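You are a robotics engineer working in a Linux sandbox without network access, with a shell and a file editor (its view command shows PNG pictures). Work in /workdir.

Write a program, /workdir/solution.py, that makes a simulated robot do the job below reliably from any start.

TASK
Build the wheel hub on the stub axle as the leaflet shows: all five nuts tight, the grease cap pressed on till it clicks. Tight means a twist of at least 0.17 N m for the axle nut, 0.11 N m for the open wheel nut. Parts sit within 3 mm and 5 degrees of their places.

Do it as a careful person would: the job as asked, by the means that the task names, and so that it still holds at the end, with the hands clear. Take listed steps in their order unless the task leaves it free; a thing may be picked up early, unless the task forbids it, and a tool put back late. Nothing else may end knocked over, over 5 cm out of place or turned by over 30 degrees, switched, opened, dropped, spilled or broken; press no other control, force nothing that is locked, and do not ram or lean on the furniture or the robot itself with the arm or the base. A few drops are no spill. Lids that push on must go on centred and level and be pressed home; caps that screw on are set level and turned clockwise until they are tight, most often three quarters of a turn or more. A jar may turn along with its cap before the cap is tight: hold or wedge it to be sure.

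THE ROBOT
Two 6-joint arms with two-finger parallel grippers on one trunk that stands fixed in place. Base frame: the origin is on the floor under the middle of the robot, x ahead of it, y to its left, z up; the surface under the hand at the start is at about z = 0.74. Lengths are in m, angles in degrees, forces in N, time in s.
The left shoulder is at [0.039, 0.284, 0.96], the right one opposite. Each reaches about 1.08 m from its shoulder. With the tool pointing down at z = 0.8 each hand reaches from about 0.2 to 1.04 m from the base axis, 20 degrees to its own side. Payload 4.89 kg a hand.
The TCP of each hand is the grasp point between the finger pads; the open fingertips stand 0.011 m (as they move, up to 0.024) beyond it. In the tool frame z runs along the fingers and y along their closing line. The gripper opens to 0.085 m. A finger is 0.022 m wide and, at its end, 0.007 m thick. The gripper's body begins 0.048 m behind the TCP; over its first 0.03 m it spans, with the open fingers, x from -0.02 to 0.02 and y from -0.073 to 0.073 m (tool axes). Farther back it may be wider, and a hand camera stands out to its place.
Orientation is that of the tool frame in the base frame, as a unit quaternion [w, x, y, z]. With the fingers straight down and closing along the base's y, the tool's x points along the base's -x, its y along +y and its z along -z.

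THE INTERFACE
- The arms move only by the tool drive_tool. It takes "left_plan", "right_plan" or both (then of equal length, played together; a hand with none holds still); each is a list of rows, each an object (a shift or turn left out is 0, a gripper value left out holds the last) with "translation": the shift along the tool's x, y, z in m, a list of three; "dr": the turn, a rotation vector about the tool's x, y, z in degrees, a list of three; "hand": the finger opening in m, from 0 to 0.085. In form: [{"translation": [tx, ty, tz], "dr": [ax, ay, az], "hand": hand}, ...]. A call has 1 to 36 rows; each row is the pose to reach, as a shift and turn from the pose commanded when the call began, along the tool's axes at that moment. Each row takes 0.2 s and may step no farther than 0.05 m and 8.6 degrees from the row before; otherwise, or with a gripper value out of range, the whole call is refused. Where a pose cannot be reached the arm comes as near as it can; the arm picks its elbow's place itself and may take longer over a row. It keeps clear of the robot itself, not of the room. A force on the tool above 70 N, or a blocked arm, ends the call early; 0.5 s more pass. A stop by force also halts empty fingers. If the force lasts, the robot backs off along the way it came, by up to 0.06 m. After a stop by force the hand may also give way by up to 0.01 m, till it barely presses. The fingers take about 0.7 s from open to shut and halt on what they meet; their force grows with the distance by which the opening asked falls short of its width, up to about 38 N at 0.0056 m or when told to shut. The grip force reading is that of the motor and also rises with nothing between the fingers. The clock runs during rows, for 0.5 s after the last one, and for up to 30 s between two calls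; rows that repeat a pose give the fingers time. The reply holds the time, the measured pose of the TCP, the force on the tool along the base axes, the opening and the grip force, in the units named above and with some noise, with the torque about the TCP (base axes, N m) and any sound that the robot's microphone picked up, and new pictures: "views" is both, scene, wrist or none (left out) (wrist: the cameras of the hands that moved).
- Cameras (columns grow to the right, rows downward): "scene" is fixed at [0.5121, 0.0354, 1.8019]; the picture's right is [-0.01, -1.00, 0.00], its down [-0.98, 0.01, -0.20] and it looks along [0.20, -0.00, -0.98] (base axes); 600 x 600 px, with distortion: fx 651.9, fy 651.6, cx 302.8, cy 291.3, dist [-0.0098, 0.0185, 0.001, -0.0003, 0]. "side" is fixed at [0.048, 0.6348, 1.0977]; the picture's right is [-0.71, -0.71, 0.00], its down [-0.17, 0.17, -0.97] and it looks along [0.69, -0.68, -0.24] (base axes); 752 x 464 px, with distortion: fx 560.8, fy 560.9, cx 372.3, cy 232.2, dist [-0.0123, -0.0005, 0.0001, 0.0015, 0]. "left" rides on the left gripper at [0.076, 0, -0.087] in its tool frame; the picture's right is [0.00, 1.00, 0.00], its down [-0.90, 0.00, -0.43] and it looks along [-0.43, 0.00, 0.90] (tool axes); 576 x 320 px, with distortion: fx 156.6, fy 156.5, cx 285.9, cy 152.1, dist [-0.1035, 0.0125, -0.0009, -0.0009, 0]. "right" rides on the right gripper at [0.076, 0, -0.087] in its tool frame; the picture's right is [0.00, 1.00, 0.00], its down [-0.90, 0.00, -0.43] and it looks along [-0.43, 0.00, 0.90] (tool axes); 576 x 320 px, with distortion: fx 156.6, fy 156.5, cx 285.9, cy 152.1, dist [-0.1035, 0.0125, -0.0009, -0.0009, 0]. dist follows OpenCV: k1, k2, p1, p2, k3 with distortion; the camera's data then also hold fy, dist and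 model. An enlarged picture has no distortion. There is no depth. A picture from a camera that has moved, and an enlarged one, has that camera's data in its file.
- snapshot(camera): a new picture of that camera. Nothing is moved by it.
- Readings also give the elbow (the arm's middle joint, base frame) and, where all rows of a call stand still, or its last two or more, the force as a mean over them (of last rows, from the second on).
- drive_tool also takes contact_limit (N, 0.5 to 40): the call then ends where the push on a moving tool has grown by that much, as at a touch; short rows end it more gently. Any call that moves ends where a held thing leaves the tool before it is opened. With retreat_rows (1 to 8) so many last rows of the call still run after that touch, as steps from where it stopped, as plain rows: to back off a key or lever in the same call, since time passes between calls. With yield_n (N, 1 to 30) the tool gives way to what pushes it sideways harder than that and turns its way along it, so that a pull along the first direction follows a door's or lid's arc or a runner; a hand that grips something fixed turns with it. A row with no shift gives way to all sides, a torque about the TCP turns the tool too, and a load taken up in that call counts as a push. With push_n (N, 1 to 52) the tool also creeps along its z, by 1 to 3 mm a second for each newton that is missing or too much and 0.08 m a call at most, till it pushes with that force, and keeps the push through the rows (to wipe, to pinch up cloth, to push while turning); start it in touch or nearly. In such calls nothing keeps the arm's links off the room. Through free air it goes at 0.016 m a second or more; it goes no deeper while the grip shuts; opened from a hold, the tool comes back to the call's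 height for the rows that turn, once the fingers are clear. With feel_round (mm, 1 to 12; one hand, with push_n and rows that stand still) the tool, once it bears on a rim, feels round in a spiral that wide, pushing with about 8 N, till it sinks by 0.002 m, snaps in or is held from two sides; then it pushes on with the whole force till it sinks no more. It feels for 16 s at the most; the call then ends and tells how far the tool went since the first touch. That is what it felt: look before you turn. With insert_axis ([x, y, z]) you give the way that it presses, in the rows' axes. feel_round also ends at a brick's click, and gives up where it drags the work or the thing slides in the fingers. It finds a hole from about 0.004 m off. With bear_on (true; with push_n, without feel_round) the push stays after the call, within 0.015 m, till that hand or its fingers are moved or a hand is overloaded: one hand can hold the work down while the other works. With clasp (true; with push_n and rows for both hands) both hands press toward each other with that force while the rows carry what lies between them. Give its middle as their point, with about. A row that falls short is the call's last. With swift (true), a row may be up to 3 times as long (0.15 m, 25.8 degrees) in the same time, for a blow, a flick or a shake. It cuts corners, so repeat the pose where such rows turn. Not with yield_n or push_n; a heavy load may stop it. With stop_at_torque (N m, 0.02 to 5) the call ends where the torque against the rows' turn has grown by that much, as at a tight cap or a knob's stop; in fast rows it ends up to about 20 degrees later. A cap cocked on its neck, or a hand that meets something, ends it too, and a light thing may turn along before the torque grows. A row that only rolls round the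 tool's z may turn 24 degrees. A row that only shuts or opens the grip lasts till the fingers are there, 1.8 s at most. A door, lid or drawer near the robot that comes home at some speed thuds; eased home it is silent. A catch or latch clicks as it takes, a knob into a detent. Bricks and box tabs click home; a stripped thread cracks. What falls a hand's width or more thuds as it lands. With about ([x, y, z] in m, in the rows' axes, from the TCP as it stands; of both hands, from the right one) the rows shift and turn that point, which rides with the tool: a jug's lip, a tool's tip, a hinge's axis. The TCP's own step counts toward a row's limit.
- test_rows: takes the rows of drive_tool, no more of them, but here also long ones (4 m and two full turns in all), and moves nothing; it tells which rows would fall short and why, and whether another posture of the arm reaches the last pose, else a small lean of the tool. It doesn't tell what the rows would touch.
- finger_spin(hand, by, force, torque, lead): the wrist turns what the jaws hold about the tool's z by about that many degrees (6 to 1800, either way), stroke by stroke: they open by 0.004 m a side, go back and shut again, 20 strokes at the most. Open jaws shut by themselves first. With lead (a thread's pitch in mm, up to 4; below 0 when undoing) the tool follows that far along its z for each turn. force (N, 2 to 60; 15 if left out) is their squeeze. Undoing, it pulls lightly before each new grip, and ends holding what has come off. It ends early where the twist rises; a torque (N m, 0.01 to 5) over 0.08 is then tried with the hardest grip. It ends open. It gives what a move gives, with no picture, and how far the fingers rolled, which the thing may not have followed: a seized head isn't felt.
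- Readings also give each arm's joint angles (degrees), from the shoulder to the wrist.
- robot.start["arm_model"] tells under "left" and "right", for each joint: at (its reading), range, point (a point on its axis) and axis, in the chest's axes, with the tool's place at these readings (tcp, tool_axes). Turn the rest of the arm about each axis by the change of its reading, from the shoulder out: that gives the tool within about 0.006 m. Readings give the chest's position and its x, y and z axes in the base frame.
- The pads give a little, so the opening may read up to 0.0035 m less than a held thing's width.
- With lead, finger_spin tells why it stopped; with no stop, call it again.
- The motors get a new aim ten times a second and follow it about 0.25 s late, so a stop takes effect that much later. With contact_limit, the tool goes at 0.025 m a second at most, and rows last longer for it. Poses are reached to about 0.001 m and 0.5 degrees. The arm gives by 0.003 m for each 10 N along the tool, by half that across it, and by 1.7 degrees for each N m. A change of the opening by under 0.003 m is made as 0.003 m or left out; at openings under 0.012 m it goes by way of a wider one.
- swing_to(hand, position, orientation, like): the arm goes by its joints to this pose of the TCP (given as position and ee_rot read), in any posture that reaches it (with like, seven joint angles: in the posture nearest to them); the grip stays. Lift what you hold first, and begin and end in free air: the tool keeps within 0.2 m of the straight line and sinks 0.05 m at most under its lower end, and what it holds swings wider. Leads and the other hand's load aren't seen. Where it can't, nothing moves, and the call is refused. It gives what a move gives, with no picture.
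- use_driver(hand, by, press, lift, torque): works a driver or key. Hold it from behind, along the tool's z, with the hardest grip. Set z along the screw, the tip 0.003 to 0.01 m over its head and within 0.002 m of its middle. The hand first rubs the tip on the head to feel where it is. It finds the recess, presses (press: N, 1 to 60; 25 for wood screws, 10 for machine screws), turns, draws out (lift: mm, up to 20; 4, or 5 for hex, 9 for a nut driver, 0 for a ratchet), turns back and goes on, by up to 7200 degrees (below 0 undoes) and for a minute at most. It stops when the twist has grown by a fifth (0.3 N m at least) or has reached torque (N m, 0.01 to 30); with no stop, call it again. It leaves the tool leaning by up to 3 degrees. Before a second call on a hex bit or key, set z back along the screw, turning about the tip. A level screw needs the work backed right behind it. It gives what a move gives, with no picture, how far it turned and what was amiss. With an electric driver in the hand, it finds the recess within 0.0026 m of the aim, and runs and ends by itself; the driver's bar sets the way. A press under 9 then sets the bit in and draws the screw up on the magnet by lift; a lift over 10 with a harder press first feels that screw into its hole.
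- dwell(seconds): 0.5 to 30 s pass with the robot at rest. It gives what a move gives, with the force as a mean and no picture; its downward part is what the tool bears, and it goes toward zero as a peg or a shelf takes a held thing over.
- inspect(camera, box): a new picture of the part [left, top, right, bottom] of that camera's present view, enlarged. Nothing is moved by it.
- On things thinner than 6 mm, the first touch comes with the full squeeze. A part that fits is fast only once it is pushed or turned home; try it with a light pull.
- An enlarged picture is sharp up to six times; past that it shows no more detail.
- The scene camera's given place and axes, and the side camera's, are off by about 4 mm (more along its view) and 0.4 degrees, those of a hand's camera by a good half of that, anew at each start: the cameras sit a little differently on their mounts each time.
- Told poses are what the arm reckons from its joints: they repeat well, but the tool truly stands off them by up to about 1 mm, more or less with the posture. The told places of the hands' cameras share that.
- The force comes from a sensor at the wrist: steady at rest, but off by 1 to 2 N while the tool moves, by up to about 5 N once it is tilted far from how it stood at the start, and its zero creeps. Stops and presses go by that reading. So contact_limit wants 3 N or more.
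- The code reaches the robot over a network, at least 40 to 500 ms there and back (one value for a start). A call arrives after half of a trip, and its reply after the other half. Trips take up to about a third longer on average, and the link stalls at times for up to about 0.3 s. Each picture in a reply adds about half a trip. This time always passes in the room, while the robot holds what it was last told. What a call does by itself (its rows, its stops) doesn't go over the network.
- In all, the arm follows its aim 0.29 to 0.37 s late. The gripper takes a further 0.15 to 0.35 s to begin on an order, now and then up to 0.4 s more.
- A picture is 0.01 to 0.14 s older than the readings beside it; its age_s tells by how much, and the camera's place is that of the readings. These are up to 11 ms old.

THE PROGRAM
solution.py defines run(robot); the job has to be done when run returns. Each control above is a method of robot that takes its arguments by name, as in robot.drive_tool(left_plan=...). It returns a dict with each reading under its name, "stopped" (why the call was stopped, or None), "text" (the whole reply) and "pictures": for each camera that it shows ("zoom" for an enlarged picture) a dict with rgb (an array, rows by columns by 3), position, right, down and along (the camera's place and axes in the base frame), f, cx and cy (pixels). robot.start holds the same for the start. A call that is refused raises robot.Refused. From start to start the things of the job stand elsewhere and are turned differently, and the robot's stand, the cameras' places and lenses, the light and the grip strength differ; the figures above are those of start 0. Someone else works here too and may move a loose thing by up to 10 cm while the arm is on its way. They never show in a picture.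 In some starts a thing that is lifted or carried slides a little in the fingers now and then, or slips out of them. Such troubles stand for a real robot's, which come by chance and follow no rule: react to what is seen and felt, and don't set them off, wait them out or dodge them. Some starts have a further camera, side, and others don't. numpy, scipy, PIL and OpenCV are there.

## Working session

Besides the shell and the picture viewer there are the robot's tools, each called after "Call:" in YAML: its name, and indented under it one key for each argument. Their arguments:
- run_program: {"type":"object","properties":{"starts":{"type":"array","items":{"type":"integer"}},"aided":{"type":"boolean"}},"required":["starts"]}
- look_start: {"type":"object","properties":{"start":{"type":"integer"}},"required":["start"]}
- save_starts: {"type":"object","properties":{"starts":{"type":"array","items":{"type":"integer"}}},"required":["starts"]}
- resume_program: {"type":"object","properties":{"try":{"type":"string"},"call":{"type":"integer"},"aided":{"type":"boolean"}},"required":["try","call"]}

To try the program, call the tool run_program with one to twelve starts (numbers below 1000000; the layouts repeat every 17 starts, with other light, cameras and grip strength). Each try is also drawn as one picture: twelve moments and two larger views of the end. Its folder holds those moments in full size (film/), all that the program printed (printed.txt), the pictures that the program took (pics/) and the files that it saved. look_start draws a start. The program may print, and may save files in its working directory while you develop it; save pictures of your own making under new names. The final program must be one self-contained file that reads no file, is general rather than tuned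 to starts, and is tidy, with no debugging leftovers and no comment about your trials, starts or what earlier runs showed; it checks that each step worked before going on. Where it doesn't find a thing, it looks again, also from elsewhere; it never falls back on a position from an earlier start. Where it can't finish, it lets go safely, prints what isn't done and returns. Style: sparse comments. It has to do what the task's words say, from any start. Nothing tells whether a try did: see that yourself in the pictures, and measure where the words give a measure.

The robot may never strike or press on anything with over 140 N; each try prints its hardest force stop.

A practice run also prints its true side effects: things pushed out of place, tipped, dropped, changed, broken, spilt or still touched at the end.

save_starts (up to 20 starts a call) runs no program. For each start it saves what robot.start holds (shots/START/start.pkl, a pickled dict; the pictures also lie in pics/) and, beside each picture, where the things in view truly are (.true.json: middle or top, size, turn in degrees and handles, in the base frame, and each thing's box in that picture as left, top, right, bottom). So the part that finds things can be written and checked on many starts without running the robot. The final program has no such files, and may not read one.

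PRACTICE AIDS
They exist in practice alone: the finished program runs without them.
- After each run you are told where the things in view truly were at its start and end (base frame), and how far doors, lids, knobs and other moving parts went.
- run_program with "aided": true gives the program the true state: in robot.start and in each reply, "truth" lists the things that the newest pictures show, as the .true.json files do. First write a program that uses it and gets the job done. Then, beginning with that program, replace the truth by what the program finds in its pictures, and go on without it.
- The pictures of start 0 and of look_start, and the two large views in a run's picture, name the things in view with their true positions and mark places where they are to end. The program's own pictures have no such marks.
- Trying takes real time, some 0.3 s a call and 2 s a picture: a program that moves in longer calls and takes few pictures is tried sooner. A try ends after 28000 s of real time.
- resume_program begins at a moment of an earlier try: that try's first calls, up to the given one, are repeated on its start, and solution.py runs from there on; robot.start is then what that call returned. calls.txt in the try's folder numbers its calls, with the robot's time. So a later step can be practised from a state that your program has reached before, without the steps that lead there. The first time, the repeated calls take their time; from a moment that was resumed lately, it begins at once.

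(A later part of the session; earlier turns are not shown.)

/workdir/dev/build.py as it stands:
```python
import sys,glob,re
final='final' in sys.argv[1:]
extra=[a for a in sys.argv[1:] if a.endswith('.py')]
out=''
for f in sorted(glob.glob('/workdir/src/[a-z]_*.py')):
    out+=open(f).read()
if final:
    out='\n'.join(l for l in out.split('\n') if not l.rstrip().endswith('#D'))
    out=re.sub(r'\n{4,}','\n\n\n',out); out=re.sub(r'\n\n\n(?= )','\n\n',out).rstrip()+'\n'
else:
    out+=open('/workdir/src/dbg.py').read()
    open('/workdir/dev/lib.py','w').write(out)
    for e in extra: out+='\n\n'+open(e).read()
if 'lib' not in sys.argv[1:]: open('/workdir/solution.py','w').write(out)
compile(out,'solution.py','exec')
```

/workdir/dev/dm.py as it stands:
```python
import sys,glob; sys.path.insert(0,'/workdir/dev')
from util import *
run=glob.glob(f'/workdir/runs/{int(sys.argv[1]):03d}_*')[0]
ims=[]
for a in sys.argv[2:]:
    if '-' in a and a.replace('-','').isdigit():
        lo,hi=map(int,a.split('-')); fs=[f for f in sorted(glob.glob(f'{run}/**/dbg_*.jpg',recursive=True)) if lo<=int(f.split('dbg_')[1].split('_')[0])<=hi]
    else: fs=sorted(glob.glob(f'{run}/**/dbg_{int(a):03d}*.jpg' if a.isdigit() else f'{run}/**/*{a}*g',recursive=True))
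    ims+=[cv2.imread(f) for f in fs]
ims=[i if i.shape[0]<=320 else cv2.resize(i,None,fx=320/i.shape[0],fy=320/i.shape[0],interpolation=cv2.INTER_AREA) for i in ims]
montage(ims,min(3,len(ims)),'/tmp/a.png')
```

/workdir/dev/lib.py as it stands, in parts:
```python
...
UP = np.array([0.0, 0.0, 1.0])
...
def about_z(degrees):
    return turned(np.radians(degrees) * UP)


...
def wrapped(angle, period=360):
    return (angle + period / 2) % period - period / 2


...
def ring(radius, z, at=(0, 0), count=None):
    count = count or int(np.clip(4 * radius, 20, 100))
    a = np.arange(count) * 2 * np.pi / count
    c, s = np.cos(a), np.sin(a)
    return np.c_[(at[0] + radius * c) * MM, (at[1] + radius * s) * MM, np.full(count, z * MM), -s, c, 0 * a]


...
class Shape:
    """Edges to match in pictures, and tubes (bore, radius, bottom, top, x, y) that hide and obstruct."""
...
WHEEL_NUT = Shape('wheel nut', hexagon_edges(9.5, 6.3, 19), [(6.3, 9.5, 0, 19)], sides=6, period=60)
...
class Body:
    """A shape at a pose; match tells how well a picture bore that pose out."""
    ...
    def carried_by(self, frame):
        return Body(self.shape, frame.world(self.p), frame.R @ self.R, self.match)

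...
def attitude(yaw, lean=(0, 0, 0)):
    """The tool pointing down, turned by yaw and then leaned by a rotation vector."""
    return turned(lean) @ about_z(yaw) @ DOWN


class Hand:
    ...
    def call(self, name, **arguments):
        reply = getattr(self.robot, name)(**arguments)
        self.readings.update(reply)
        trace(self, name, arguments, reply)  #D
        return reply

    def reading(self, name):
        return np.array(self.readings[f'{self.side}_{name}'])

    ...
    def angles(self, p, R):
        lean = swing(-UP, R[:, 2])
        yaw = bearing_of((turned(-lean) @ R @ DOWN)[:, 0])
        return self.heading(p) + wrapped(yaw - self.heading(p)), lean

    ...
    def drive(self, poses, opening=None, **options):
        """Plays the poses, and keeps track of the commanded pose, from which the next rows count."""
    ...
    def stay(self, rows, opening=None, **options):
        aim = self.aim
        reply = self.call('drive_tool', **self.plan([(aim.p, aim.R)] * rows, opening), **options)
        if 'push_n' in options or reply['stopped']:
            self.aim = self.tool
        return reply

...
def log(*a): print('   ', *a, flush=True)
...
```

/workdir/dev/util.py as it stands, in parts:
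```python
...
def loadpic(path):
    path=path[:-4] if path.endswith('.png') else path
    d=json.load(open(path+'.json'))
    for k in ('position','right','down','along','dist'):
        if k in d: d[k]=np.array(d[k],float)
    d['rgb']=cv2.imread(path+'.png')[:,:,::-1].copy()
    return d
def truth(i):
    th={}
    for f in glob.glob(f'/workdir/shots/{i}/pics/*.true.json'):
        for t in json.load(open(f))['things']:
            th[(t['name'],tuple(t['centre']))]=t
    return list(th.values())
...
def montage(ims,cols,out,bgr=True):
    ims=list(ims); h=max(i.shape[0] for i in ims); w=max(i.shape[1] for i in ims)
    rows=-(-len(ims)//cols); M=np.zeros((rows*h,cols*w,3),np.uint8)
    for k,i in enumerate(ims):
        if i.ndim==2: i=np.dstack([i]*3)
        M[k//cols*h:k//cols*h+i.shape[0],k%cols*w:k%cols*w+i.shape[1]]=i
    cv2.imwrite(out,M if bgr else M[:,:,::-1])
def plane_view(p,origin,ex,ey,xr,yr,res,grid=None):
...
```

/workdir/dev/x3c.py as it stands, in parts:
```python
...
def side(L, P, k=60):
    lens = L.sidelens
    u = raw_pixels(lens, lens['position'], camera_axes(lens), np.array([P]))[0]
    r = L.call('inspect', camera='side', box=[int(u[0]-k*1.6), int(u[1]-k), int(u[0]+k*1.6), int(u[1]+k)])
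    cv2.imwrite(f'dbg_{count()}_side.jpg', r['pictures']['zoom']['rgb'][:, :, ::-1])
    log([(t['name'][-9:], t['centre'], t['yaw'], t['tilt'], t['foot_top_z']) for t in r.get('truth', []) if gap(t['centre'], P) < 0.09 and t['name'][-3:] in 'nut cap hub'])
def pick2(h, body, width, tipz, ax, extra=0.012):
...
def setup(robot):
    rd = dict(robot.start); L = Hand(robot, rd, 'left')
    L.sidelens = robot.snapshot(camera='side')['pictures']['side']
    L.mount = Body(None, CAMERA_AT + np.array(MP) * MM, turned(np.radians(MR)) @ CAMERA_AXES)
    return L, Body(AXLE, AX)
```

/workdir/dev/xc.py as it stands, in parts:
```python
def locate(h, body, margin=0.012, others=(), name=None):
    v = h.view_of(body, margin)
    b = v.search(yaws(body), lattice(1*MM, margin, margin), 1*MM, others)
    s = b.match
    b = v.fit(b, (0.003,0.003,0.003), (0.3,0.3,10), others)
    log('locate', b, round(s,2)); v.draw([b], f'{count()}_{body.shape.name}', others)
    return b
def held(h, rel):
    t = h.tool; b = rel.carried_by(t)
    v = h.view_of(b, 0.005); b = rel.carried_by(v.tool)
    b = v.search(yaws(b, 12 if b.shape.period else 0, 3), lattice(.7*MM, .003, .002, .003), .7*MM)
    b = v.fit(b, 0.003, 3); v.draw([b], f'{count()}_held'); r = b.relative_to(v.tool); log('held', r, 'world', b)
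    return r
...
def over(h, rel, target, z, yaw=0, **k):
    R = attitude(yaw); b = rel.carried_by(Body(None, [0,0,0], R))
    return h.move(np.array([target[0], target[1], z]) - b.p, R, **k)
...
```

```bash
cd /workdir; cut -c1-330 runs/010_start0/printed.txt; ls runs/010_start0 | grep dbg | tr '\n' ' '; tail -3 runs/010_start0/calls.txt
```

```text
[1] 388.6 L drive_ n1 h0  [720.   99.5 864.4] yaw -32.6 [0.6 0.1] F [ 0.7 -0.4  0.2] T [-0.02  0.1  -0.06] w 24.0 g 38.1 
[2] 390.0 L drive_ n3   [720.   99.5 864.4] yaw -32.6 [0.6 0.1] F [ 0.6 -0.4  0.3] T [ 0.07  0.1  -0.04] w 24.0 g 37.7 
[3] 391.3 L drive_ n3   [720.   99.5 864.4] yaw -33.1 [ 0.6 -0.1] F [ 0.6 -0.5  0.2] T [-0.01  0.07  0.14] w 24.0 g 37.6 
[4] 392.7 L drive_ n3   [720.   99.5 864.4] yaw -33.9 [ 0.6 -0.1] F [ 0.4 -0.6  0. ] T [0.03 0.08 0.17] w 24.0 g 37.8 
[5] 394.1 L drive_ n3   [720.   99.6 864.4] yaw -34.6 [ 0.6 -0.1] F [ 0.4 -0.6  0. ] T [0.05 0.09 0.18] w 24.0 g 38.1 
[6] 395.4 L drive_ n3   [720.   99.6 864.4] yaw -35.3 [ 0.5 -0. ] F [ 0.5 -0.6  0. ] T [0.06 0.08 0.2 ] w 24.0 g 37.5 
[7] 396.8 L drive_ n3   [720.   99.6 864.4] yaw -36.1 [ 0.5 -0. ] F [ 0.5 -0.6  0. ] T [0.02 0.09 0.19] w 24.0 g 37.7 
[8] 398.2 L drive_ n3   [720.   99.6 864.4] yaw -36.8 [ 0.5 -0. ] F [ 0.5 -0.5  0.1] T [0.01 0.12 0.22] w 24.0 g 37.6 
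    [('wheel hub', [0.72, 0.1, 0.806], -16.0, 0, [0.78, 0.832]), ('axle nut', [0.72, 0.1, 0.84], -67.0, 0, [0.833, 0.847])]
[10] 399.7 L drive_ n1 h36  [720.   99.5 864.4] yaw -36.8 [1. 0.] F [ 0.4 -0.6  0.1] T [0.1  0.05 0.01] w 36.0 g 0.1 
[11] 400.9 L drive_ n2   [720.   99.4 899.6] yaw -36.8 [1. 0.] F [-0.1 -0.4  0.2] T [ 0.05 -0.01 -0.01] w 36.0 g 0.0 
[12] 402.9 L drive_ n6 h72  [856.1  -3.6 899.2] yaw -37.3 [0.2 0.3] F [-0.2 -0.6  0.5] T [0.07 0.   0.  ] w 72.1 g 0.0 
[13] 404.2 L drive_ n3   [857.1  -3.2 831.8] yaw -37.3 [0.2 0.2] F [-0.6 -1.   1.8] T [ 0.11 -0.08  0.01] w 72.1 g 0.0 
    locate <grease cap [857.   -3.7 740.8] yaw 0.0 lean [-0.1 -0.1] m 0.93> 0.68
[15] 405.9 L drive_ n3   [857.1  -4.4 822.7] yaw -37.3 [0.2 0.2] F [-0.2 -0.6  0.8] T [ 0.09 -0.03  0.02] w 72.1 g 0.1 
[16] 409.0 L drive_ n12  {'contact_limit': 8} [857.2  -4.1 771.6] yaw -37.3 [0.2 0.2] F [-0.6 -0.3  1. ] T [ 0.02 -0.07  0.  ] w 72.1 g 0.1 
[17] 411.5 L drive_ n1 h0  [857.2  -4.  771.7] yaw -37.3 [0.2 0.2] F [-0.4 -0.3  1. ] T [ 0.   -0.06  0.  ] w 59.6 g 37.3 
[18] 412.7 L drive_ n2   [857.2  -4.  771.7] yaw -37.3 [0.2 0.2] F [-0.4 -0.3  1.1] T [ 0.04 -0.06  0.  ] w 59.6 g 37.5 
    grip <grease cap [ 0.2  0.1 30.9] yaw 142.7 lean [ 0.  -0.4] m 0.93>
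[19] 414.4 L drive_ n5   [856.8  -4.1 801.4] yaw -37.3 [0.2 0.2] F [-0.4 -1.2 -0.1] T [ 0.15 -0.04 -0.02] w 59.6 g 37.5 
    held <grease cap [ 0.4 -0.  30.8] yaw 142.7 lean [ 0.2 -0.7] m 0.91> world <grease cap [856.4  -3.8 770.6] yaw -0.1 lean [-0.4 -0.3] m 0.91>
[21] 416.6 L drive_ n6   [856.3  -3.6 896.2] yaw -37.3 [0.2 0.2] F [-0.4 -0.2 -0.3] T [ 0.02 -0.03 -0.01] w 59.6 g 37.7 
[22] 418.6 L drive_ n6   [720.8  99.1 894.7] yaw 0.3 [-0.1 -0.1] F [ 0.1 -0.3  0.4] T [0.03 0.02 0.  ] w 59.6 g 37.4 
    held <grease cap [ 0.4 -0.1 31. ] yaw 142.7 lean [ 0.1 -0.7] m 0.85> world <grease cap [720.5  99.  863.7] yaw 37.6 lean [-0.3 -0.8] m 0.85>
[24] 420.1 L drive_ n3   [722.   99.5 875.6] yaw -0.1 [-0.1 -0.1] F [ 0.4 -0.3  0.6] T [0.01 0.06 0.01] w 59.6 g 37.6 
[25] 423.2 L drive_ n14  {'contact_limit': 5} [721.6  99.3 857. ] yaw -0.2 [-0.1 -0.1] F [ 0.4 -0.7  2.5] T [0.12 0.12 0.02] w 59.6 g 37.4 stopped in row 12 (left hand): the force on the tool changed by as much as was asked; the commanded pose now lies on the row's line, as far along as the tool got
[26] 424.3 L dwell   {'seconds': 0.5} [721.6  99.3 857.1] yaw -0.2 [-0.1 -0.1] F [ 0.5 -0.8  2. ] T [0.13 0.07 0.01] w 59.6 g 38.0 
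    bottom at <grease cap [721.3  99.2 826.1] yaw 37.1 lean [-0.2 -0.9] m 0.85>
    [('wheel hub', [0.72, 0.1, 0.806], -16.0, 0, [0.78, 0.832]), ('axle nut', [0.72, 0.1, 0.84], -67.0, 0, [0.833, 0.847]), ('rease cap', [0.721, 0.1, 0.841], 128.0, 0, [0.825, 0.858])]
[28] 426.8 L drive_ n8  {'push_n': 10} [721.6  99.3 856.8] yaw -0.2 [-0.1 -0.1] F [-0.9 -0.3  8.7] T [0.16 0.18 0.01] w 59.6 g 37.5 
    bottom at <grease cap [721.3  99.2 825.8] yaw 37.1 lean [-0.2 -0.9] m 0.85> ['stopped', 'text', 'time', 'chest position', 'chest axes', 'truth', 'pictures']
    [('wheel hub', [0.72, 0.1, 0.806], -16.0, 0, [0.78, 0.832]), ('axle nut', [0.72, 0.1, 0.84], -67.0, 0, [0.833, 0.847]), ('rease cap', [0.721, 0.1, 0.841], 128.0, 0, [0.825, 0.857])]
[30] 429.3 L drive_ n8  {'push_n': 20} [721.6  99.4 855.8] yaw -0.2 [-0.  -0.2] F [-3.7  1.  17.5] T [0.14 0.19 0.02] w 59.6 g 38.1 heard: snap
    bottom at <grease cap [721.3  99.3 824.8] yaw 37.1 lean [-0.1 -1. ] m 0.85> ['stopped', 'text', 'time', 'chest position', 'chest axes', 'heard', 'truth', 'pictures']
    [('wheel hub', [0.72, 0.1, 0.806], -16.0, 0, [0.78, 0.832]), ('axle nut', [0.72, 0.1, 0.84], -67.0, 0, [0.833, 0.847]), ('rease cap', [0.72, 0.1, 0.84], 128.0, 0, [0.824, 0.856])]
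[32] 431.8 L drive_ n8  {'push_n': 30} [722.5  99.4 850.3] yaw -0.0 [-0.1 -0.5] F [-4.6  1.5 24.8] T [0.16 0.03 0.13] w 59.6 g 37.4 
    bottom at <grease cap [722.4  99.3 819.3] yaw 37.3 lean [-0.2 -1.2] m 0.85> ['stopped', 'text', 'time', 'chest position', 'chest axes', 'truth', 'pictures']
    [('wheel hub', [0.72, 0.1, 0.806], -17.0, 0, [0.78, 0.832]), ('axle nut', [0.72, 0.1, 0.84], -67.0, 0, [0.833, 0.847]), ('rease cap', [0.72, 0.1, 0.84], 126.0, 0, [0.824, 0.856])]
[34] 434.3 L drive_ n8  {'push_n': 40} [723.6  99.5 839.4] yaw 0.2 [-0.1 -0.7] F [-3.   2.1 32.6] T [0.27 0.06 0.14] w 59.2 g 35.1 
    bottom at <grease cap [723.6  99.4 808.4] yaw 37.6 lean [-0.2 -1.4] m 0.85> ['stopped', 'text', 'time', 'chest position', 'chest axes', 'truth', 'pictures']
    [('wheel hub', [0.72, 0.1, 0.806], -17.0, 0, [0.78, 0.832]), ('axle nut', [0.72, 0.1, 0.84], -67.0, 0, [0.833, 0.847]), ('rease cap', [0.72, 0.1, 0.84], 124.0, 0, [0.824, 0.856])]
[36] 436.8 L drive_ n8  {'push_n': 50} [724.4  99.2 824.3] yaw 0.1 [-0.2 -0.5] F [-3.6  2.9 39.8] T [0.08 0.36 0.05] w 58.8 g 36.4 
    bottom at <grease cap [724.3  99.  793.3] yaw 37.4 lean [-0.4 -1.2] m 0.85> ['stopped', 'text', 'time', 'chest position', 'chest axes', 'truth', 'pictures']
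    [('wheel hub', [0.72, 0.1, 0.806], -17.0, 0, [0.78, 0.832]), ('axle nut', [0.72, 0.1, 0.84], -67.0, 0, [0.833, 0.847]), ('rease cap', [0.72, 0.1, 0.84], 124.0, 0, [0.824, 0.856])]
[38] 439.1 L drive_ n1 h75  [724.3  99.2 824.3] yaw 0.1 [-0.2 -0.5] F [ 0.3 -0.2  1.1] T [-0.01  0.05  0.01] w 75.2 g 0.0 
[39] 441.3 L drive_ n7   [721.9  99.4 875.2] yaw 0.1 [-0.2 -0. ] F [ 0.3 -0.4  0.1] T [ 0.04  0.04 -0.01] w 75.2 g 0.0 
[40] 442.7 L drive_ n1 h85  [721.9  99.3 875.1] yaw 0.1 [-0.2 -0. ] F [ 0.1 -0.4  0.1] T [ 0.07  0.03 -0.01] w 85.3 g 0.1 
    locate <grease cap [721.   99.3 824.9] yaw 0.0 lean [-0.  -0.2] m 0.90> 0.65
    [('wheel hub', [0.72, 0.1, 0.806], -17.0, 0, [0.78, 0.832]), ('axle nut', [0.72, 0.1, 0.84], -67.0, 0, [0.833, 0.847]), ('rease cap', [0.72, 0.1, 0.84], 124.0, 0, [0.824, 0.856])]
dbg_009_side.jpg dbg_014_grease cap.jpg dbg_020_held.jpg dbg_023_held.jpg dbg_027_side.jpg dbg_029_side.jpg dbg_031_side.jpg dbg_033_side.jpg dbg_035_side.jpg dbg_037_side.jpg dbg_041_grease cap.jpg dbg_042_side.jpg 194 442.7 s drive_tool
195 442.8 s inspect
196 442.9 s inspect
```

```bash
cd /workdir && cat > dev/x5.py <<'EOF'
STUD = Shape('stud', [ring(4.44, 22.5, count=40)], [(0, 5.8, 0, 21), (0, 4.4, 0, 22.5)], walls=[(5.7, 3, 20)])
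def run(robot):
    L, ax = setup(robot)
    a = 28 + 180
    s = Body(STUD, ax.p + about_z(a) @ [0.07, 0, 0.0623])
    rel = pick2(L, Body(WHEEL_NUT, [.732,-.076,.74]), .019, .007, ax)
    t = L.tool; over(L, rel, rel.carried_by(t).p, 0.865, L.angles(t.p, t.R)[0], step=0.02)
    yaw = wrapped(a, 180)
    over(L, rel, s.p, 0.865, yaw); 
    over(L, rel, s.p, 0.84, yaw); rel = held(L, rel)
    s = locate(L, s, 0.005, [rel.carried_by(L.tool)])
    over(L, rel, s.p, 0.828, yaw, step=0.01)
    over(L, rel, s.p, 0.81, yaw, step=0.001, contact_limit=5); L.call('dwell', seconds=.5)
    log('bottom at', rel.carried_by(L.tool)); side(L, s.p + UP * 0.03, 40)
    for k in range(8):
        r = L.call('finger_spin', hand='left', by=1800, lead=1.5, torque=0.16); L.aim = L.tool
        side(L, s.p + UP * 0.03, 40)
        if r['stopped']: break
    L.stay(1, 0); L.stay(3)
    t = L.tool; yaw, lean = L.angles(t.p, t.R)
    for k in range(1, 30):
        r = L.drive([(t.p, attitude(yaw - k * 1.5, lean))] * 3)
        if r.get('heard') or abs(L.reading('wrist_torque')[2]) > 0.8: break
    side(L, s.p + UP * 0.03, 40)
    L.stay(1, 0.03)
EOF
python3 dev/build.py dev/xc.py dev/x3c.py dev/x5.py
```

```text
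(no output)
```

Call:
resume_program:
  try: "010_start0"
  call: 196
  aided: true

```text
start 0: the program ran to its end; ended at 687 s after 60 calls; force stops 0; side effects: none; picture: runs/011_start0/film.png
truly, at the start (base frame, m): sealed bearing middle [0.645, -0.131, 0.747], turned -77.0 degrees; sealed bearing middle [0.553, -0.16, 0.747], turned 85.0 degrees; spacer tube middle [0.641, -0.058, 0.751], turned 158.0 degrees; wheel hub middle [0.659, 0.341, 0.766], turned -17.0 degrees; thrust washer middle [0.675, -0.215, 0.759], turned -114.0 degrees; axle nut middle [0.764, -0.02, 0.747], turned -126.0 degrees; grease cap middle [0.857, -0.003, 0.756], turned 91.0 degrees; open wheel nut middle [0.732, -0.076, 0.749], turned 72.0 degrees; open wheel nut middle [0.793, 0.194, 0.749], turned -164.0 degrees; open wheel nut middle [0.651, 0.006, 0.749], turned -173.0 degrees; open wheel nut middle [0.774, -0.18, 0.749], turned 67.0 degrees; washer peg middle [0.675, -0.215, 0.751], turned -114.0 degrees
truly, at the end (base frame, m): wheel hub middle [0.721, 0.1, 0.806], turned -18.0 degrees; grease cap middle [0.721, 0.1, 0.84], turned 122.0 degrees; open wheel nut middle [0.658, 0.068, 0.813], turned -24.0 degrees; open wheel nut middle [0.793, 0.194, 0.749], turned -164.0 degrees; open wheel nut middle [0.651, 0.006, 0.749], turned -173.0 degrees; open wheel nut middle [0.774, -0.18, 0.749], turned 67.0 degrees; washer peg middle [0.675, -0.215, 0.751], turned -114.0 degrees; leaflet middle [1.069, 0.023, 0.873], turned -73.0 degrees
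3   [657.2  68.2 842.3] yaw -129.2 [-1.  -0.3] F [-9.8  1.2  2.6] T [0.27 0.07 0.42] w 21.2 g 37.5 
[41] 665.1 L drive_ n3   [657.4  68.4 842.3] yaw -130.8 [-0.9 -0.3] F [-9.1  2.3  1.8] T [-0.01  0.14  0.42] w 21.2 g 37.4 
[42] 666.5 L drive_ n3   [657.5  68.6 842.3] yaw -132.2 [-0.8 -0.4] F [-8.5  2.1  2.2] T [0.07 0.24 0.38] w 21.2 g 37.6 
[43] 667.8 L drive_ n3   [657.6  68.8 842.5] yaw -133.6 [-0.8 -0.2] F [-9.1  1.6  2. ] T [0.16 0.12 0.37] w 21.6 g 38.2 
[44] 669.2 L drive_ n3   [658.3  68.5 842.5] yaw -135.5 [-0.9 -0.5] F [-9.2  2.4  1.6] T [0.03 0.1  0.32] w 21.6 g 37.4 
[45] 670.6 L drive_ n3   [658.6  68.6 842.5] yaw -137.0 [-0.8 -0.4] F [-9.8  2.3  1.7] T [0.   0.02 0.3 ] w 21.6 g 37.9 
[46] 672.0 L drive_ n3   [658.7  68.8 842.5] yaw -138.4 [-0.9 -0.6] F [-6.6  2.   1.4] T [0.01 0.1  0.28] w 21.6 g 37.9 
[47] 673.3 L drive_ n3   [658.8  68.9 842.4] yaw -139.9 [-0.8 -0.8] F [-7.1  1.3  0.8] T [ 0.12 -0.05  0.28] w 22.0 g 37.2 
[48] 674.7 L drive_ n3   [659.3  68.9 842.2] yaw -141.2 [-1.  -0.7] F [-6.4  2.1  0.8] T [0.2  0.04 0.25] w 22.0 g 37.9 
[49] 676.1 L drive_ n3   [659.6  69.1 842.3] yaw -143.0 [-0.9 -0.7] F [-4.   0.9  0.9] T [ 0.09 -0.11  0.21] w 22.0 g 38.1 
[50] 677.4 L drive_ n3   [659.3  69.3 842.4] yaw -144.3 [-0.9 -0.5] F [-1.8  1.8  0.4] T [ 0.06 -0.05  0.19] w 22.0 g 37.5 
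[51] 678.8 L drive_ n3   [658.9  68.9 842.2] yaw -145.9 [-0.7 -0.8] F [-3.   2.4  0.8] T [ 0.16 -0.11  0.19] w 22.0 g 37.7 
[52] 680.2 L drive_ n3   [658.9  68.9 842.3] yaw -147.4 [-0.9 -0.5] F [-2.4  1.6  0.6] T [0.14 0.   0.13] w 22.0 g 37.4 
[53] 681.5 L drive_ n3   [658.7  69.4 842.6] yaw -148.7 [-1.  -0.4] F [-1.2  1.6  0.8] T [0.09 0.01 0.15] w 22.0 g 38.0 
[54] 683.1 L drive_ n3   [658.8  69.  842.5] yaw -150.6 [-0.9 -0.7] F [-1.2  1.6  1. ] T [-0.04 -0.04  0.05] w 21.6 g 37.9 
[55] 684.5 L drive_ n3   [658.6  69.2 842.4] yaw -151.9 [-0.8 -0.7] F [-1.7  1.2  0.8] T [ 0.01 -0.13  0.12] w 21.6 g 38.0 
[56] 685.8 L drive_ n3   [658.6  68.7 842.6] yaw -153.3 [-0.7 -0.6] F [-1.2  1.6  0.1] T [ 0.12 -0.13  0.09] w 21.6 g 37.8 
    [('wheel hub', [0.721, 0.1, 0.806], -18.0, 0, [0.78, 0.832]), ('axle nut', [0.72, 0.1, 0.84], -66.0, 0, [0.833, 0.847]), ('rease cap', [0.721, 0.1, 0.84], 122.0, 0, [0.824, 0.856]), ('wheel nut', [0.658, 0.068, 0.813], -24.0, 0, [0.803, 0.822]), ('wheel nut', [0.651, 0.006, 0.749], -173.0, 0, [0.74, 0.759])]
[58] 687.3 L drive_ n1 h30  [658.7  68.1 842.9] yaw -153.3 [-0.7 -0.6] F [-1.   0.  -0.8] T [ 0.06 -0.14  0.  ] w 30.4 g 0.0
```

```bash
cd /workdir; cut -c1-300 runs/011_start0/printed.txt | sed -e "s/('wheel hub', \[0.72, 0.1, 0.806\], /hub /; s/('axle nut.*0.856\]),//"; ls runs/011_start0 | grep dbg | tr '\n' ' '; tail -3 runs/011_start0/calls.txt
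```

```text
[1] 444.4 L drive_ n2   [721.9  99.4 900.2] yaw 0.1 [-0.2 -0. ] F [-0.4 -1.1 -0.2] T [ 0.14 -0.05 -0.01] w 85.3 g 0.1 
[2] 447.6 L drive_ n12 h31  [731.8 -75.8 900.1] yaw -86.6 [ 0. -0.] F [-0.8  0.1  0.4] T [-0.02 -0.09 -0.01] w 30.8 g 0.0 
[3] 449.2 L drive_ n4   [731.6 -76.1 819.1] yaw -86.5 [-0.2 -0. ] F [ 0.3 -0.3  1.6] T [0.03 0.06 0.01] w 30.8 g 0.1 
    locate <wheel nut [732.  -77.  740.9] yaw 12.5 lean [-0. -0.] m 0.95> 0.48
[5] 451.0 L drive_ n4   [731.7 -77.2 809.6] yaw -77.8 [-0.1 -0.1] F [ 0.3 -0.5  0.6] T [0.   0.04 0.01] w 30.8 g 0.1 
[6] 453.6 L drive_ n9  {'contact_limit': 8} [732.2 -77.4 772.2] yaw -77.8 [-0.1 -0.1] F [-0.1 -1.1  0.7] T [ 0.14  0.02 -0.01] w 30.8 g 0.2 
[7] 455.2 L drive_ n1 h0  [732.3 -77.4 772.3] yaw -77.8 [-0.1 -0.1] F [ 0.  -1.   0.8] T [ 0.12  0.03 -0.01] w 18.8 g 37.6 
[8] 456.4 L drive_ n2   [732.2 -77.4 772.3] yaw -77.8 [-0.1 -0.1] F [ 0.  -1.   0.9] T [0.13 0.   0.01] w 18.8 g 37.8 
    grip <wheel nut [ 0.5 -0.1 31.4] yaw 89.7 lean [0.1 0. ] m 0.95>
[9] 458.2 L drive_ n5   [732.1 -77.4 802.1] yaw -77.8 [-0.1 -0.1] F [-0.3 -0.4  0.6] T [ 0.04 -0.02  0.  ] w 18.8 g 37.6 
    held <wheel nut [ 0.3  0.  31.7] yaw 89.8 lean [ 0.1 -0.1] m 0.98> world <wheel nut [732.  -77.1 770.4] yaw 12.3 lean [-0.2  0.1] m 0.98>
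[11] 460.4 L drive_ n6   [732.3 -77.5 896.8] yaw -77.8 [-0.1 -0.1] F [ 0.3 -1.  -0.2] T [ 0.12  0.04 -0.02] w 18.8 g 38.2 
[12] 464.1 L drive_ n15   [659.8  66.6 897.3] yaw 28.1 [ 0.2 -0.2] F [ 1.1 -1.  -0.3] T [0.13 0.15 0.  ] w 18.8 g 37.8 
[13] 465.3 L drive_ n2   [659.5  66.4 872. ] yaw 28.1 [ 0.3 -0.2] F [ 0.4 -0.8  0.6] T [0.08 0.06 0.01] w 18.8 g 37.3 
    held <wheel nut [ 0.4  0.  31.6] yaw 89.8 lean [ 0.1 -0.1] m 0.98> world <wheel nut [659.2  66.3 840.4] yaw 118.2 lean [ 0.2 -0.3] m 0.98>
    locate <stud [660.6  67.5 802.7] yaw -0.0 lean [0. 0.] m 0.56> 0.29
[16] 467.0 L drive_ n3   [660.2  67.5 859.7] yaw 28.1 [ 0.2 -0.2] F [ 0.1 -0.5  0.3] T [0.05 0.02 0.  ] w 18.8 g 37.8 
[17] 469.4 L drive_ n20  {'contact_limit': 5} [660.4  66.8 854.9] yaw 28.1 [0.2 0.1] F [-0.1 -0.2  0.3] T [ 0.01 -0.02  0.01] w 18.8 g 37.6 stopped in row 9 (left hand): the force on the tool changed by as much as was asked; the commanded pose now lies on the row's line, as far along as the tool got
[18] 470.5 L dwell   {'seconds': 0.5} [660.5  67.3 855. ] yaw 28.1 [0.1 0.3] F [-0.8 -0.8  0.2] T [-0.03  0.09  0.01] w 18.8 g 37.7 
    bottom at <wheel nut [660.   67.2 823.5] yaw 118.3 lean [0.1 0.1] m 0.98>
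    [('wheel hub', [0.721, 0.1, 0.806], -17.0, 0, [0.78, 0.832]),  ('wheel nut', [0.66, 0.067, 0.832], 178.0, 0, [0.823, 0.842]), ('wheel nut', [0.651, 0.006, 0.749], -173.0, 0, [0.
[20] 530.9 L finger   {'hand': 'left', 'by': 1800, 'lead': 1.5, 'torque': 0.16} [659.   66.8 848.8] yaw -171.6 [ 0.1 -0.3] F [-0.1 -0.4  0.7] T [0.04 0.02 0.  ] w 29.1 g 0.1 fingers rolled: 920.0 | strokes: 6
    [hub -17.0, 0, [0.78, 0.832]),  ('wheel nut', [0.659, 0.067, 0.819], -21.0, 0, [0.809, 0.828]), ('wheel nut', [0.651, 0.006, 0.749], -173.0, 0, [0.7
[22] 595.1 L finger   {'hand': 'left', 'by': 1800, 'lead': 1.5, 'torque': 0.16} [658.2  68.6 845.1] yaw -171.3 [-0.6 -0.7] F [-0.6 -0.8  0.6] T [ 0.07 -0.09 -0.03] w 29.1 g 0.1 fingers rolled: 900.0 | strokes: 6
    [('wheel hub', [0.721, 0.1, 0.806], -18.0, 0, [0.78, 0.832]),  ('wheel nut', [0.658, 0.069, 0.815], 159.0, 0, [0.805, 0.824]), ('wheel nut', [0.651, 0.006, 0.749], -173.0, 0, [0
[24] 643.0 L finger   {'hand': 'left', 'by': 1800, 'lead': 1.5, 'torque': 0.16} [658.1  68.9 842.5] yaw -109.6 [-0.8 -0.4] F [ 0.  -1.1  0.3] T [ 0.03 -0.02 -0.01] w 29.1 g 0.0 fingers rolled: 482.0 | strokes: 5 | stopped: the twist at the wrist rose to the torque asked for
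    [hub -18.0, 0, [0.78, 0.832]),  ('wheel nut', [0.658, 0.068, 0.813], -20.0, 0, [0.803, 0.822]), ('wheel nut', [0.651, 0.006, 0.749], -173.0, 0, [0.7
[26] 644.5 L drive_ n1 h0  [658.2  68.9 842.5] yaw -109.7 [-0.8 -0.4] F [ 0.3 -0.4  0.2] T [ 0.01  0.02 -0.02] w 19.2 g 37.5 
[27] 645.9 L drive_ n3   [658.2  68.9 842.5] yaw -109.7 [-0.8 -0.4] F [ 0.6 -0.2  0.3] T [-0.02 -0.01 -0.02] w 19.2 g 37.8 
[28] 647.3 L drive_ n3   [658.   69.4 842.5] yaw -111.0 [-0.9 -0.3] F [-1.2  1.2  0.8] T [ 0.1  -0.02  0.16] w 18.8 g 37.2 
[29] 648.7 L drive_ n3   [658.1  69.1 842.5] yaw -112.6 [-0.7 -0.3] F [-1.4  3.1  0.4] T [ 0.06 -0.15  0.2 ] w 18.8 g 37.8 
[30] 650.0 L drive_ n3   [658.1  69.  842.5] yaw -113.7 [-0.7 -0.3] F [-1.2  3.6  0.1] T [-0.02 -0.06  0.18] w 18.8 g 37.7 
[31] 651.4 L drive_ n3   [657.9  69.4 842.6] yaw -115.3 [-0.6 -0.3] F [-1.7  2.   0.1] T [ 0.11 -0.03  0.27] w 19.2 g 37.9 
[32] 652.8 L drive_ n3   [657.5  69.6 842.6] yaw -116.7 [-0.6 -0.6] F [-1.7  4.   0.2] T [0.07 0.04 0.4 ] w 19.2 g 37.6 
[33] 654.1 L drive_ n3   [657.5  69.6 842.6] yaw -118.2 [-0.7 -0.3] F [-4.3  5.6  1.8] T [0.25 0.02 0.55] w 19.6 g 37.8 
[34] 655.5 L drive_ n3   [657.2  69.8 842.4] yaw -120.1 [-0.6 -0.2] F [-4.4  4.9  1.7] T [0.27 0.11 0.51] w 19.6 g 37.1 
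[35] 656.9 L drive_ n3   [657.1  69.6 842.5] yaw -121.1 [-0.7 -0.1] F [-6.2  6.2  1.8] T [0.17 0.19 0.52] w 20.0 g 37.4 
[36] 658.3 L drive_ n3   [657.1  69.1 842.5] yaw -123.1 [-0.8 -0.3] F [-7.2  6.4  1.8] T [0.09 0.12 0.51] w 20.4 g 37.4 
[37] 659.6 L drive_ n3   [657.   68.3 842.4] yaw -124.7 [-0.5 -0.3] F [-7.   5.7  1.4] T [0.09 0.18 0.48] w 20.4 g 37.8 
[38] 661.0 L drive_ n3   [657.1  68.2 842.4] yaw -126.1 [-0.9 -0.2] F [-8.7  3.6  2. ] T [0.13 0.19 0.48] w 20.8 g 37.7 
[39] 662.4 L drive_ n3   [657.1  67.8 842.4] yaw -127.9 [-0.7 -0.1] F [-10.5   3.8   2.1] T [0.09 0.17 0.48] w 20.8 g 38.0 
[40] 663.8 L drive_ n3   [657.2  68.2 842.3] yaw -129.2 [-1.  -0.3] F [-9.8  1.2  2.6] T [0.27 0.07 0.42] w 21.2 g 37.5 
[41] 665.1 L drive_ n3   [657.4  68.4 842.3] yaw -130.8 [-0.9 -0.3] F [-9.1  2.3  1.8] T [-0.01  0.14  0.42] w 21.2 g 37.4 
[42] 666.5 L drive_ n3   [657.5  68.6 842.3] yaw -132.2 [-0.8 -0.4] F [-8.5  2.1  2.2] T [0.07 0.24 0.38] w 21.2 g 37.6 
[43] 667.8 L drive_ n3   [657.6  68.8 842.5] yaw -133.6 [-0.8 -0.2] F [-9.1  1.6  2. ] T [0.16 0.12 0.37] w 21.6 g 38.2 
[44] 669.2 L drive_ n3   [658.3  68.5 842.5] yaw -135.5 [-0.9 -0.5] F [-9.2  2.4  1.6] T [0.03 0.1  0.32] w 21.6 g 37.4 
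[45] 670.6 L drive_ n3   [658.6  68.6 842.5] yaw -137.0 [-0.8 -0.4] F [-9.8  2.3  1.7] T [0.   0.02 0.3 ] w 21.6 g 37.9 
[46] 672.0 L drive_ n3   [658.7  68.8 842.5] yaw -138.4 [-0.9 -0.6] F [-6.6  2.   1.4] T [0.01 0.1  0.28] w 21.6 g 37.9 
[47] 673.3 L drive_ n3   [658.8  68.9 842.4] yaw -139.9 [-0.8 -0.8] F [-7.1  1.3  0.8] T [ 0.12 -0.05  0.28] w 22.0 g 37.2 
[48] 674.7 L drive_ n3   [659.3  68.9 842.2] yaw -141.2 [-1.  -0.7] F [-6.4  2.1  0.8] T [0.2  0.04 0.25] w 22.0 g 37.9 
[49] 676.1 L drive_ n3   [659.6  69.1 842.3] yaw -143.0 [-0.9 -0.7] F [-4.   0.9  0.9] T [ 0.09 -0.11  0.21] w 22.0 g 38.1 
[50] 677.4 L drive_ n3   [659.3  69.3 842.4] yaw -144.3 [-0.9 -0.5] F [-1.8  1.8  0.4] T [ 0.06 -0.05  0.19] w 22.0 g 37.5 
[51] 678.8 L drive_ n3   [658.9  68.9 842.2] yaw -145.9 [-0.7 -0.8] F [-3.   2.4  0.8] T [ 0.16 -0.11  0.19] w 22.0 g 37.7 
[52] 680.2 L drive_ n3   [658.9  68.9 842.3] yaw -147.4 [-0.9 -0.5] F [-2.4  1.6  0.6] T [0.14 0.   0.13] w 22.0 g 37.4 
[53] 681.5 L drive_ n3   [658.7  69.4 842.6] yaw -148.7 [-1.  -0.4] F [-1.2  1.6  0.8] T [0.09 0.01 0.15] w 22.0 g 38.0 
[54] 683.1 L drive_ n3   [658.8  69.  842.5] yaw -150.6 [-0.9 -0.7] F [-1.2  1.6  1. ] T [-0.04 -0.04  0.05] w 21.6 g 37.9 
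[55] 684.5 L drive_ n3   [658.6  69.2 842.4] yaw -151.9 [-0.8 -0.7] F [-1.7  1.2  0.8] T [ 0.01 -0.13  0.12] w 21.6 g 38.0 
[56] 685.8 L drive_ n3   [658.6  68.7 842.6] yaw -153.3 [-0.7 -0.6] F [-1.2  1.6  0.1] T [ 0.12 -0.13  0.09] w 21.6 g 37.8 
    [('wheel hub', [0.721, 0.1, 0.806], -18.0, 0, [0.78, 0.832]),  ('wheel nut', [0.658, 0.068, 0.813], -24.0, 0, [0.803, 0.822]), ('wheel nut', [0.651, 0.006, 0.749], -173.0, 0, [0
[58] 687.3 L drive_ n1 h30  [658.7  68.1 842.9] yaw -153.3 [-0.7 -0.6] F [-1.   0.  -0.8] T [ 0.06 -0.14  0.  ] w 30.4 g 0.0 
dbg_004_wheel nut.jpg dbg_010_held.jpg dbg_014_held.jpg dbg_015_stud.jpg dbg_019_side.jpg dbg_021_side.jpg dbg_023_side.jpg dbg_025_side.jpg dbg_057_side.jpg 254 685.8 s drive_tool
255 685.9 s inspect
256 687.3 s drive_tool
```

```bash
cd /workdir
python3 dev/dm.py 11 14 15 19 21 23 25
```

```text
(no output)
```

View /tmp/a.png

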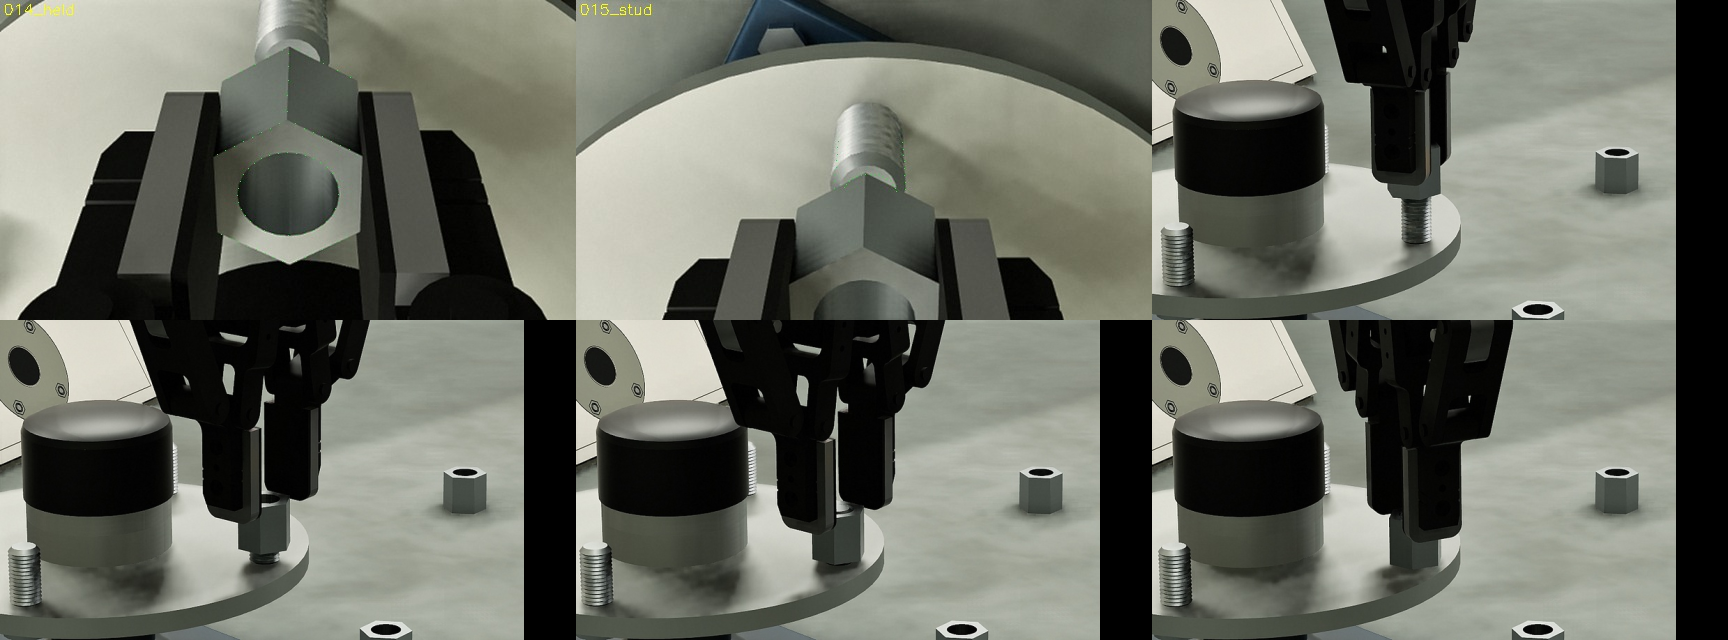

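```bash
cd /workdir; python3 - <<'EOF'
import sys; sys.path.insert(0,'/workdir/dev')
from util import *
ab={'sealed bearing':'B','spacer tube':'S','wheel hub':'H','thrust washer':'W','axle nut':'A','grease cap':'C','open wheel nut':'n'}
ims=[]
for i in range(17):
    T=truth(i); out=[]
    for t in T:
        if t['name'] in ab:
            c=np.array(t['centre'][:2]); dl=np.linalg.norm(c-[.06,.42]); dr=np.linalg.norm(c-[.06,-.42])
            if dl>0.89: out.append(f"{ab[t['name']]}({dl:.2f}/{dr:.2f})")
    lf=[t for t in T if t['name']=='leaflet']
    print(i,len([t for t in T if t['name'] in ab]),' '.join(out), [(t['centre'],t['yaw'],t['size']) for t in lf][:1], sorted({t['name'] for t in T}-set(ab)-{'leaflet','washer peg'}))
    p=loadpic(glob.glob(f'shots/{i}/pics/*scene.png')[0])
    im=plane_view(p,[0,0,0.74],[0,-1,0],[1,0,0],(-0.75,0.65),(0.15,1.3),0.004)
    cv2.putText(im,str(i),(3,14),0,0.5,(0,255,255),1); ims.append(im)
montage(ims,5,'/tmp/a.png')
EOF
```

```text
0 11 C(0.90/0.90) n(0.93/0.75) [] []
1 11 B(0.95/0.95) W(0.95/0.68) n(0.98/0.87) n(0.92/0.81) [] []
2 11 B(0.90/1.06) A(0.92/1.01) C(0.91/0.88) n(1.06/0.91) n(0.92/0.70) n(0.97/0.82) [] []
3 11 n(0.92/0.87) [] []
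4 11 B(0.91/0.77) S(0.97/0.64) A(1.00/0.71) n(1.01/0.82) n(1.10/0.91) [] []
5 11 A(0.96/0.97) C(1.04/0.86) n(1.00/0.93) n(1.01/0.72) [] []
6 11 S(0.89/1.09) A(0.90/0.88) C(1.00/0.92) n(1.00/1.03) n(0.90/0.94) n(0.95/0.96) [] []
7 11 S(0.92/0.68) C(1.10/0.88) [] []
8 11 B(0.89/1.05) C(1.06/0.92) n(0.97/1.14) n(0.97/1.06) [] []
9 11 C(0.90/0.84) n(0.99/0.72) [] []
10 11 B(1.00/0.89) C(1.02/1.01) [] []
11 11 B(1.03/0.80) S(1.12/1.00) W(0.92/0.61) n(0.99/0.88) n(1.06/0.86) [] []
12 11 C(0.98/0.76) n(1.00/0.90) [] []
13 11 B(0.95/0.91) C(0.98/0.67) n(0.97/0.84) [] []
14 11 B(0.92/0.78) B(0.92/0.96) A(0.95/0.71) n(1.07/0.86) n(0.93/0.87) [] []
15 11 S(1.01/0.67) W(0.90/0.61) C(1.01/0.87) n(0.92/0.75) n(0.94/0.57) n(0.92/0.50) n(1.01/0.75) [] []
16 11 B(1.06/1.00) W(0.93/0.73) C(1.04/0.83) n(0.97/0.69) n(1.01/1.02) n(0.99/0.91) [] []
```

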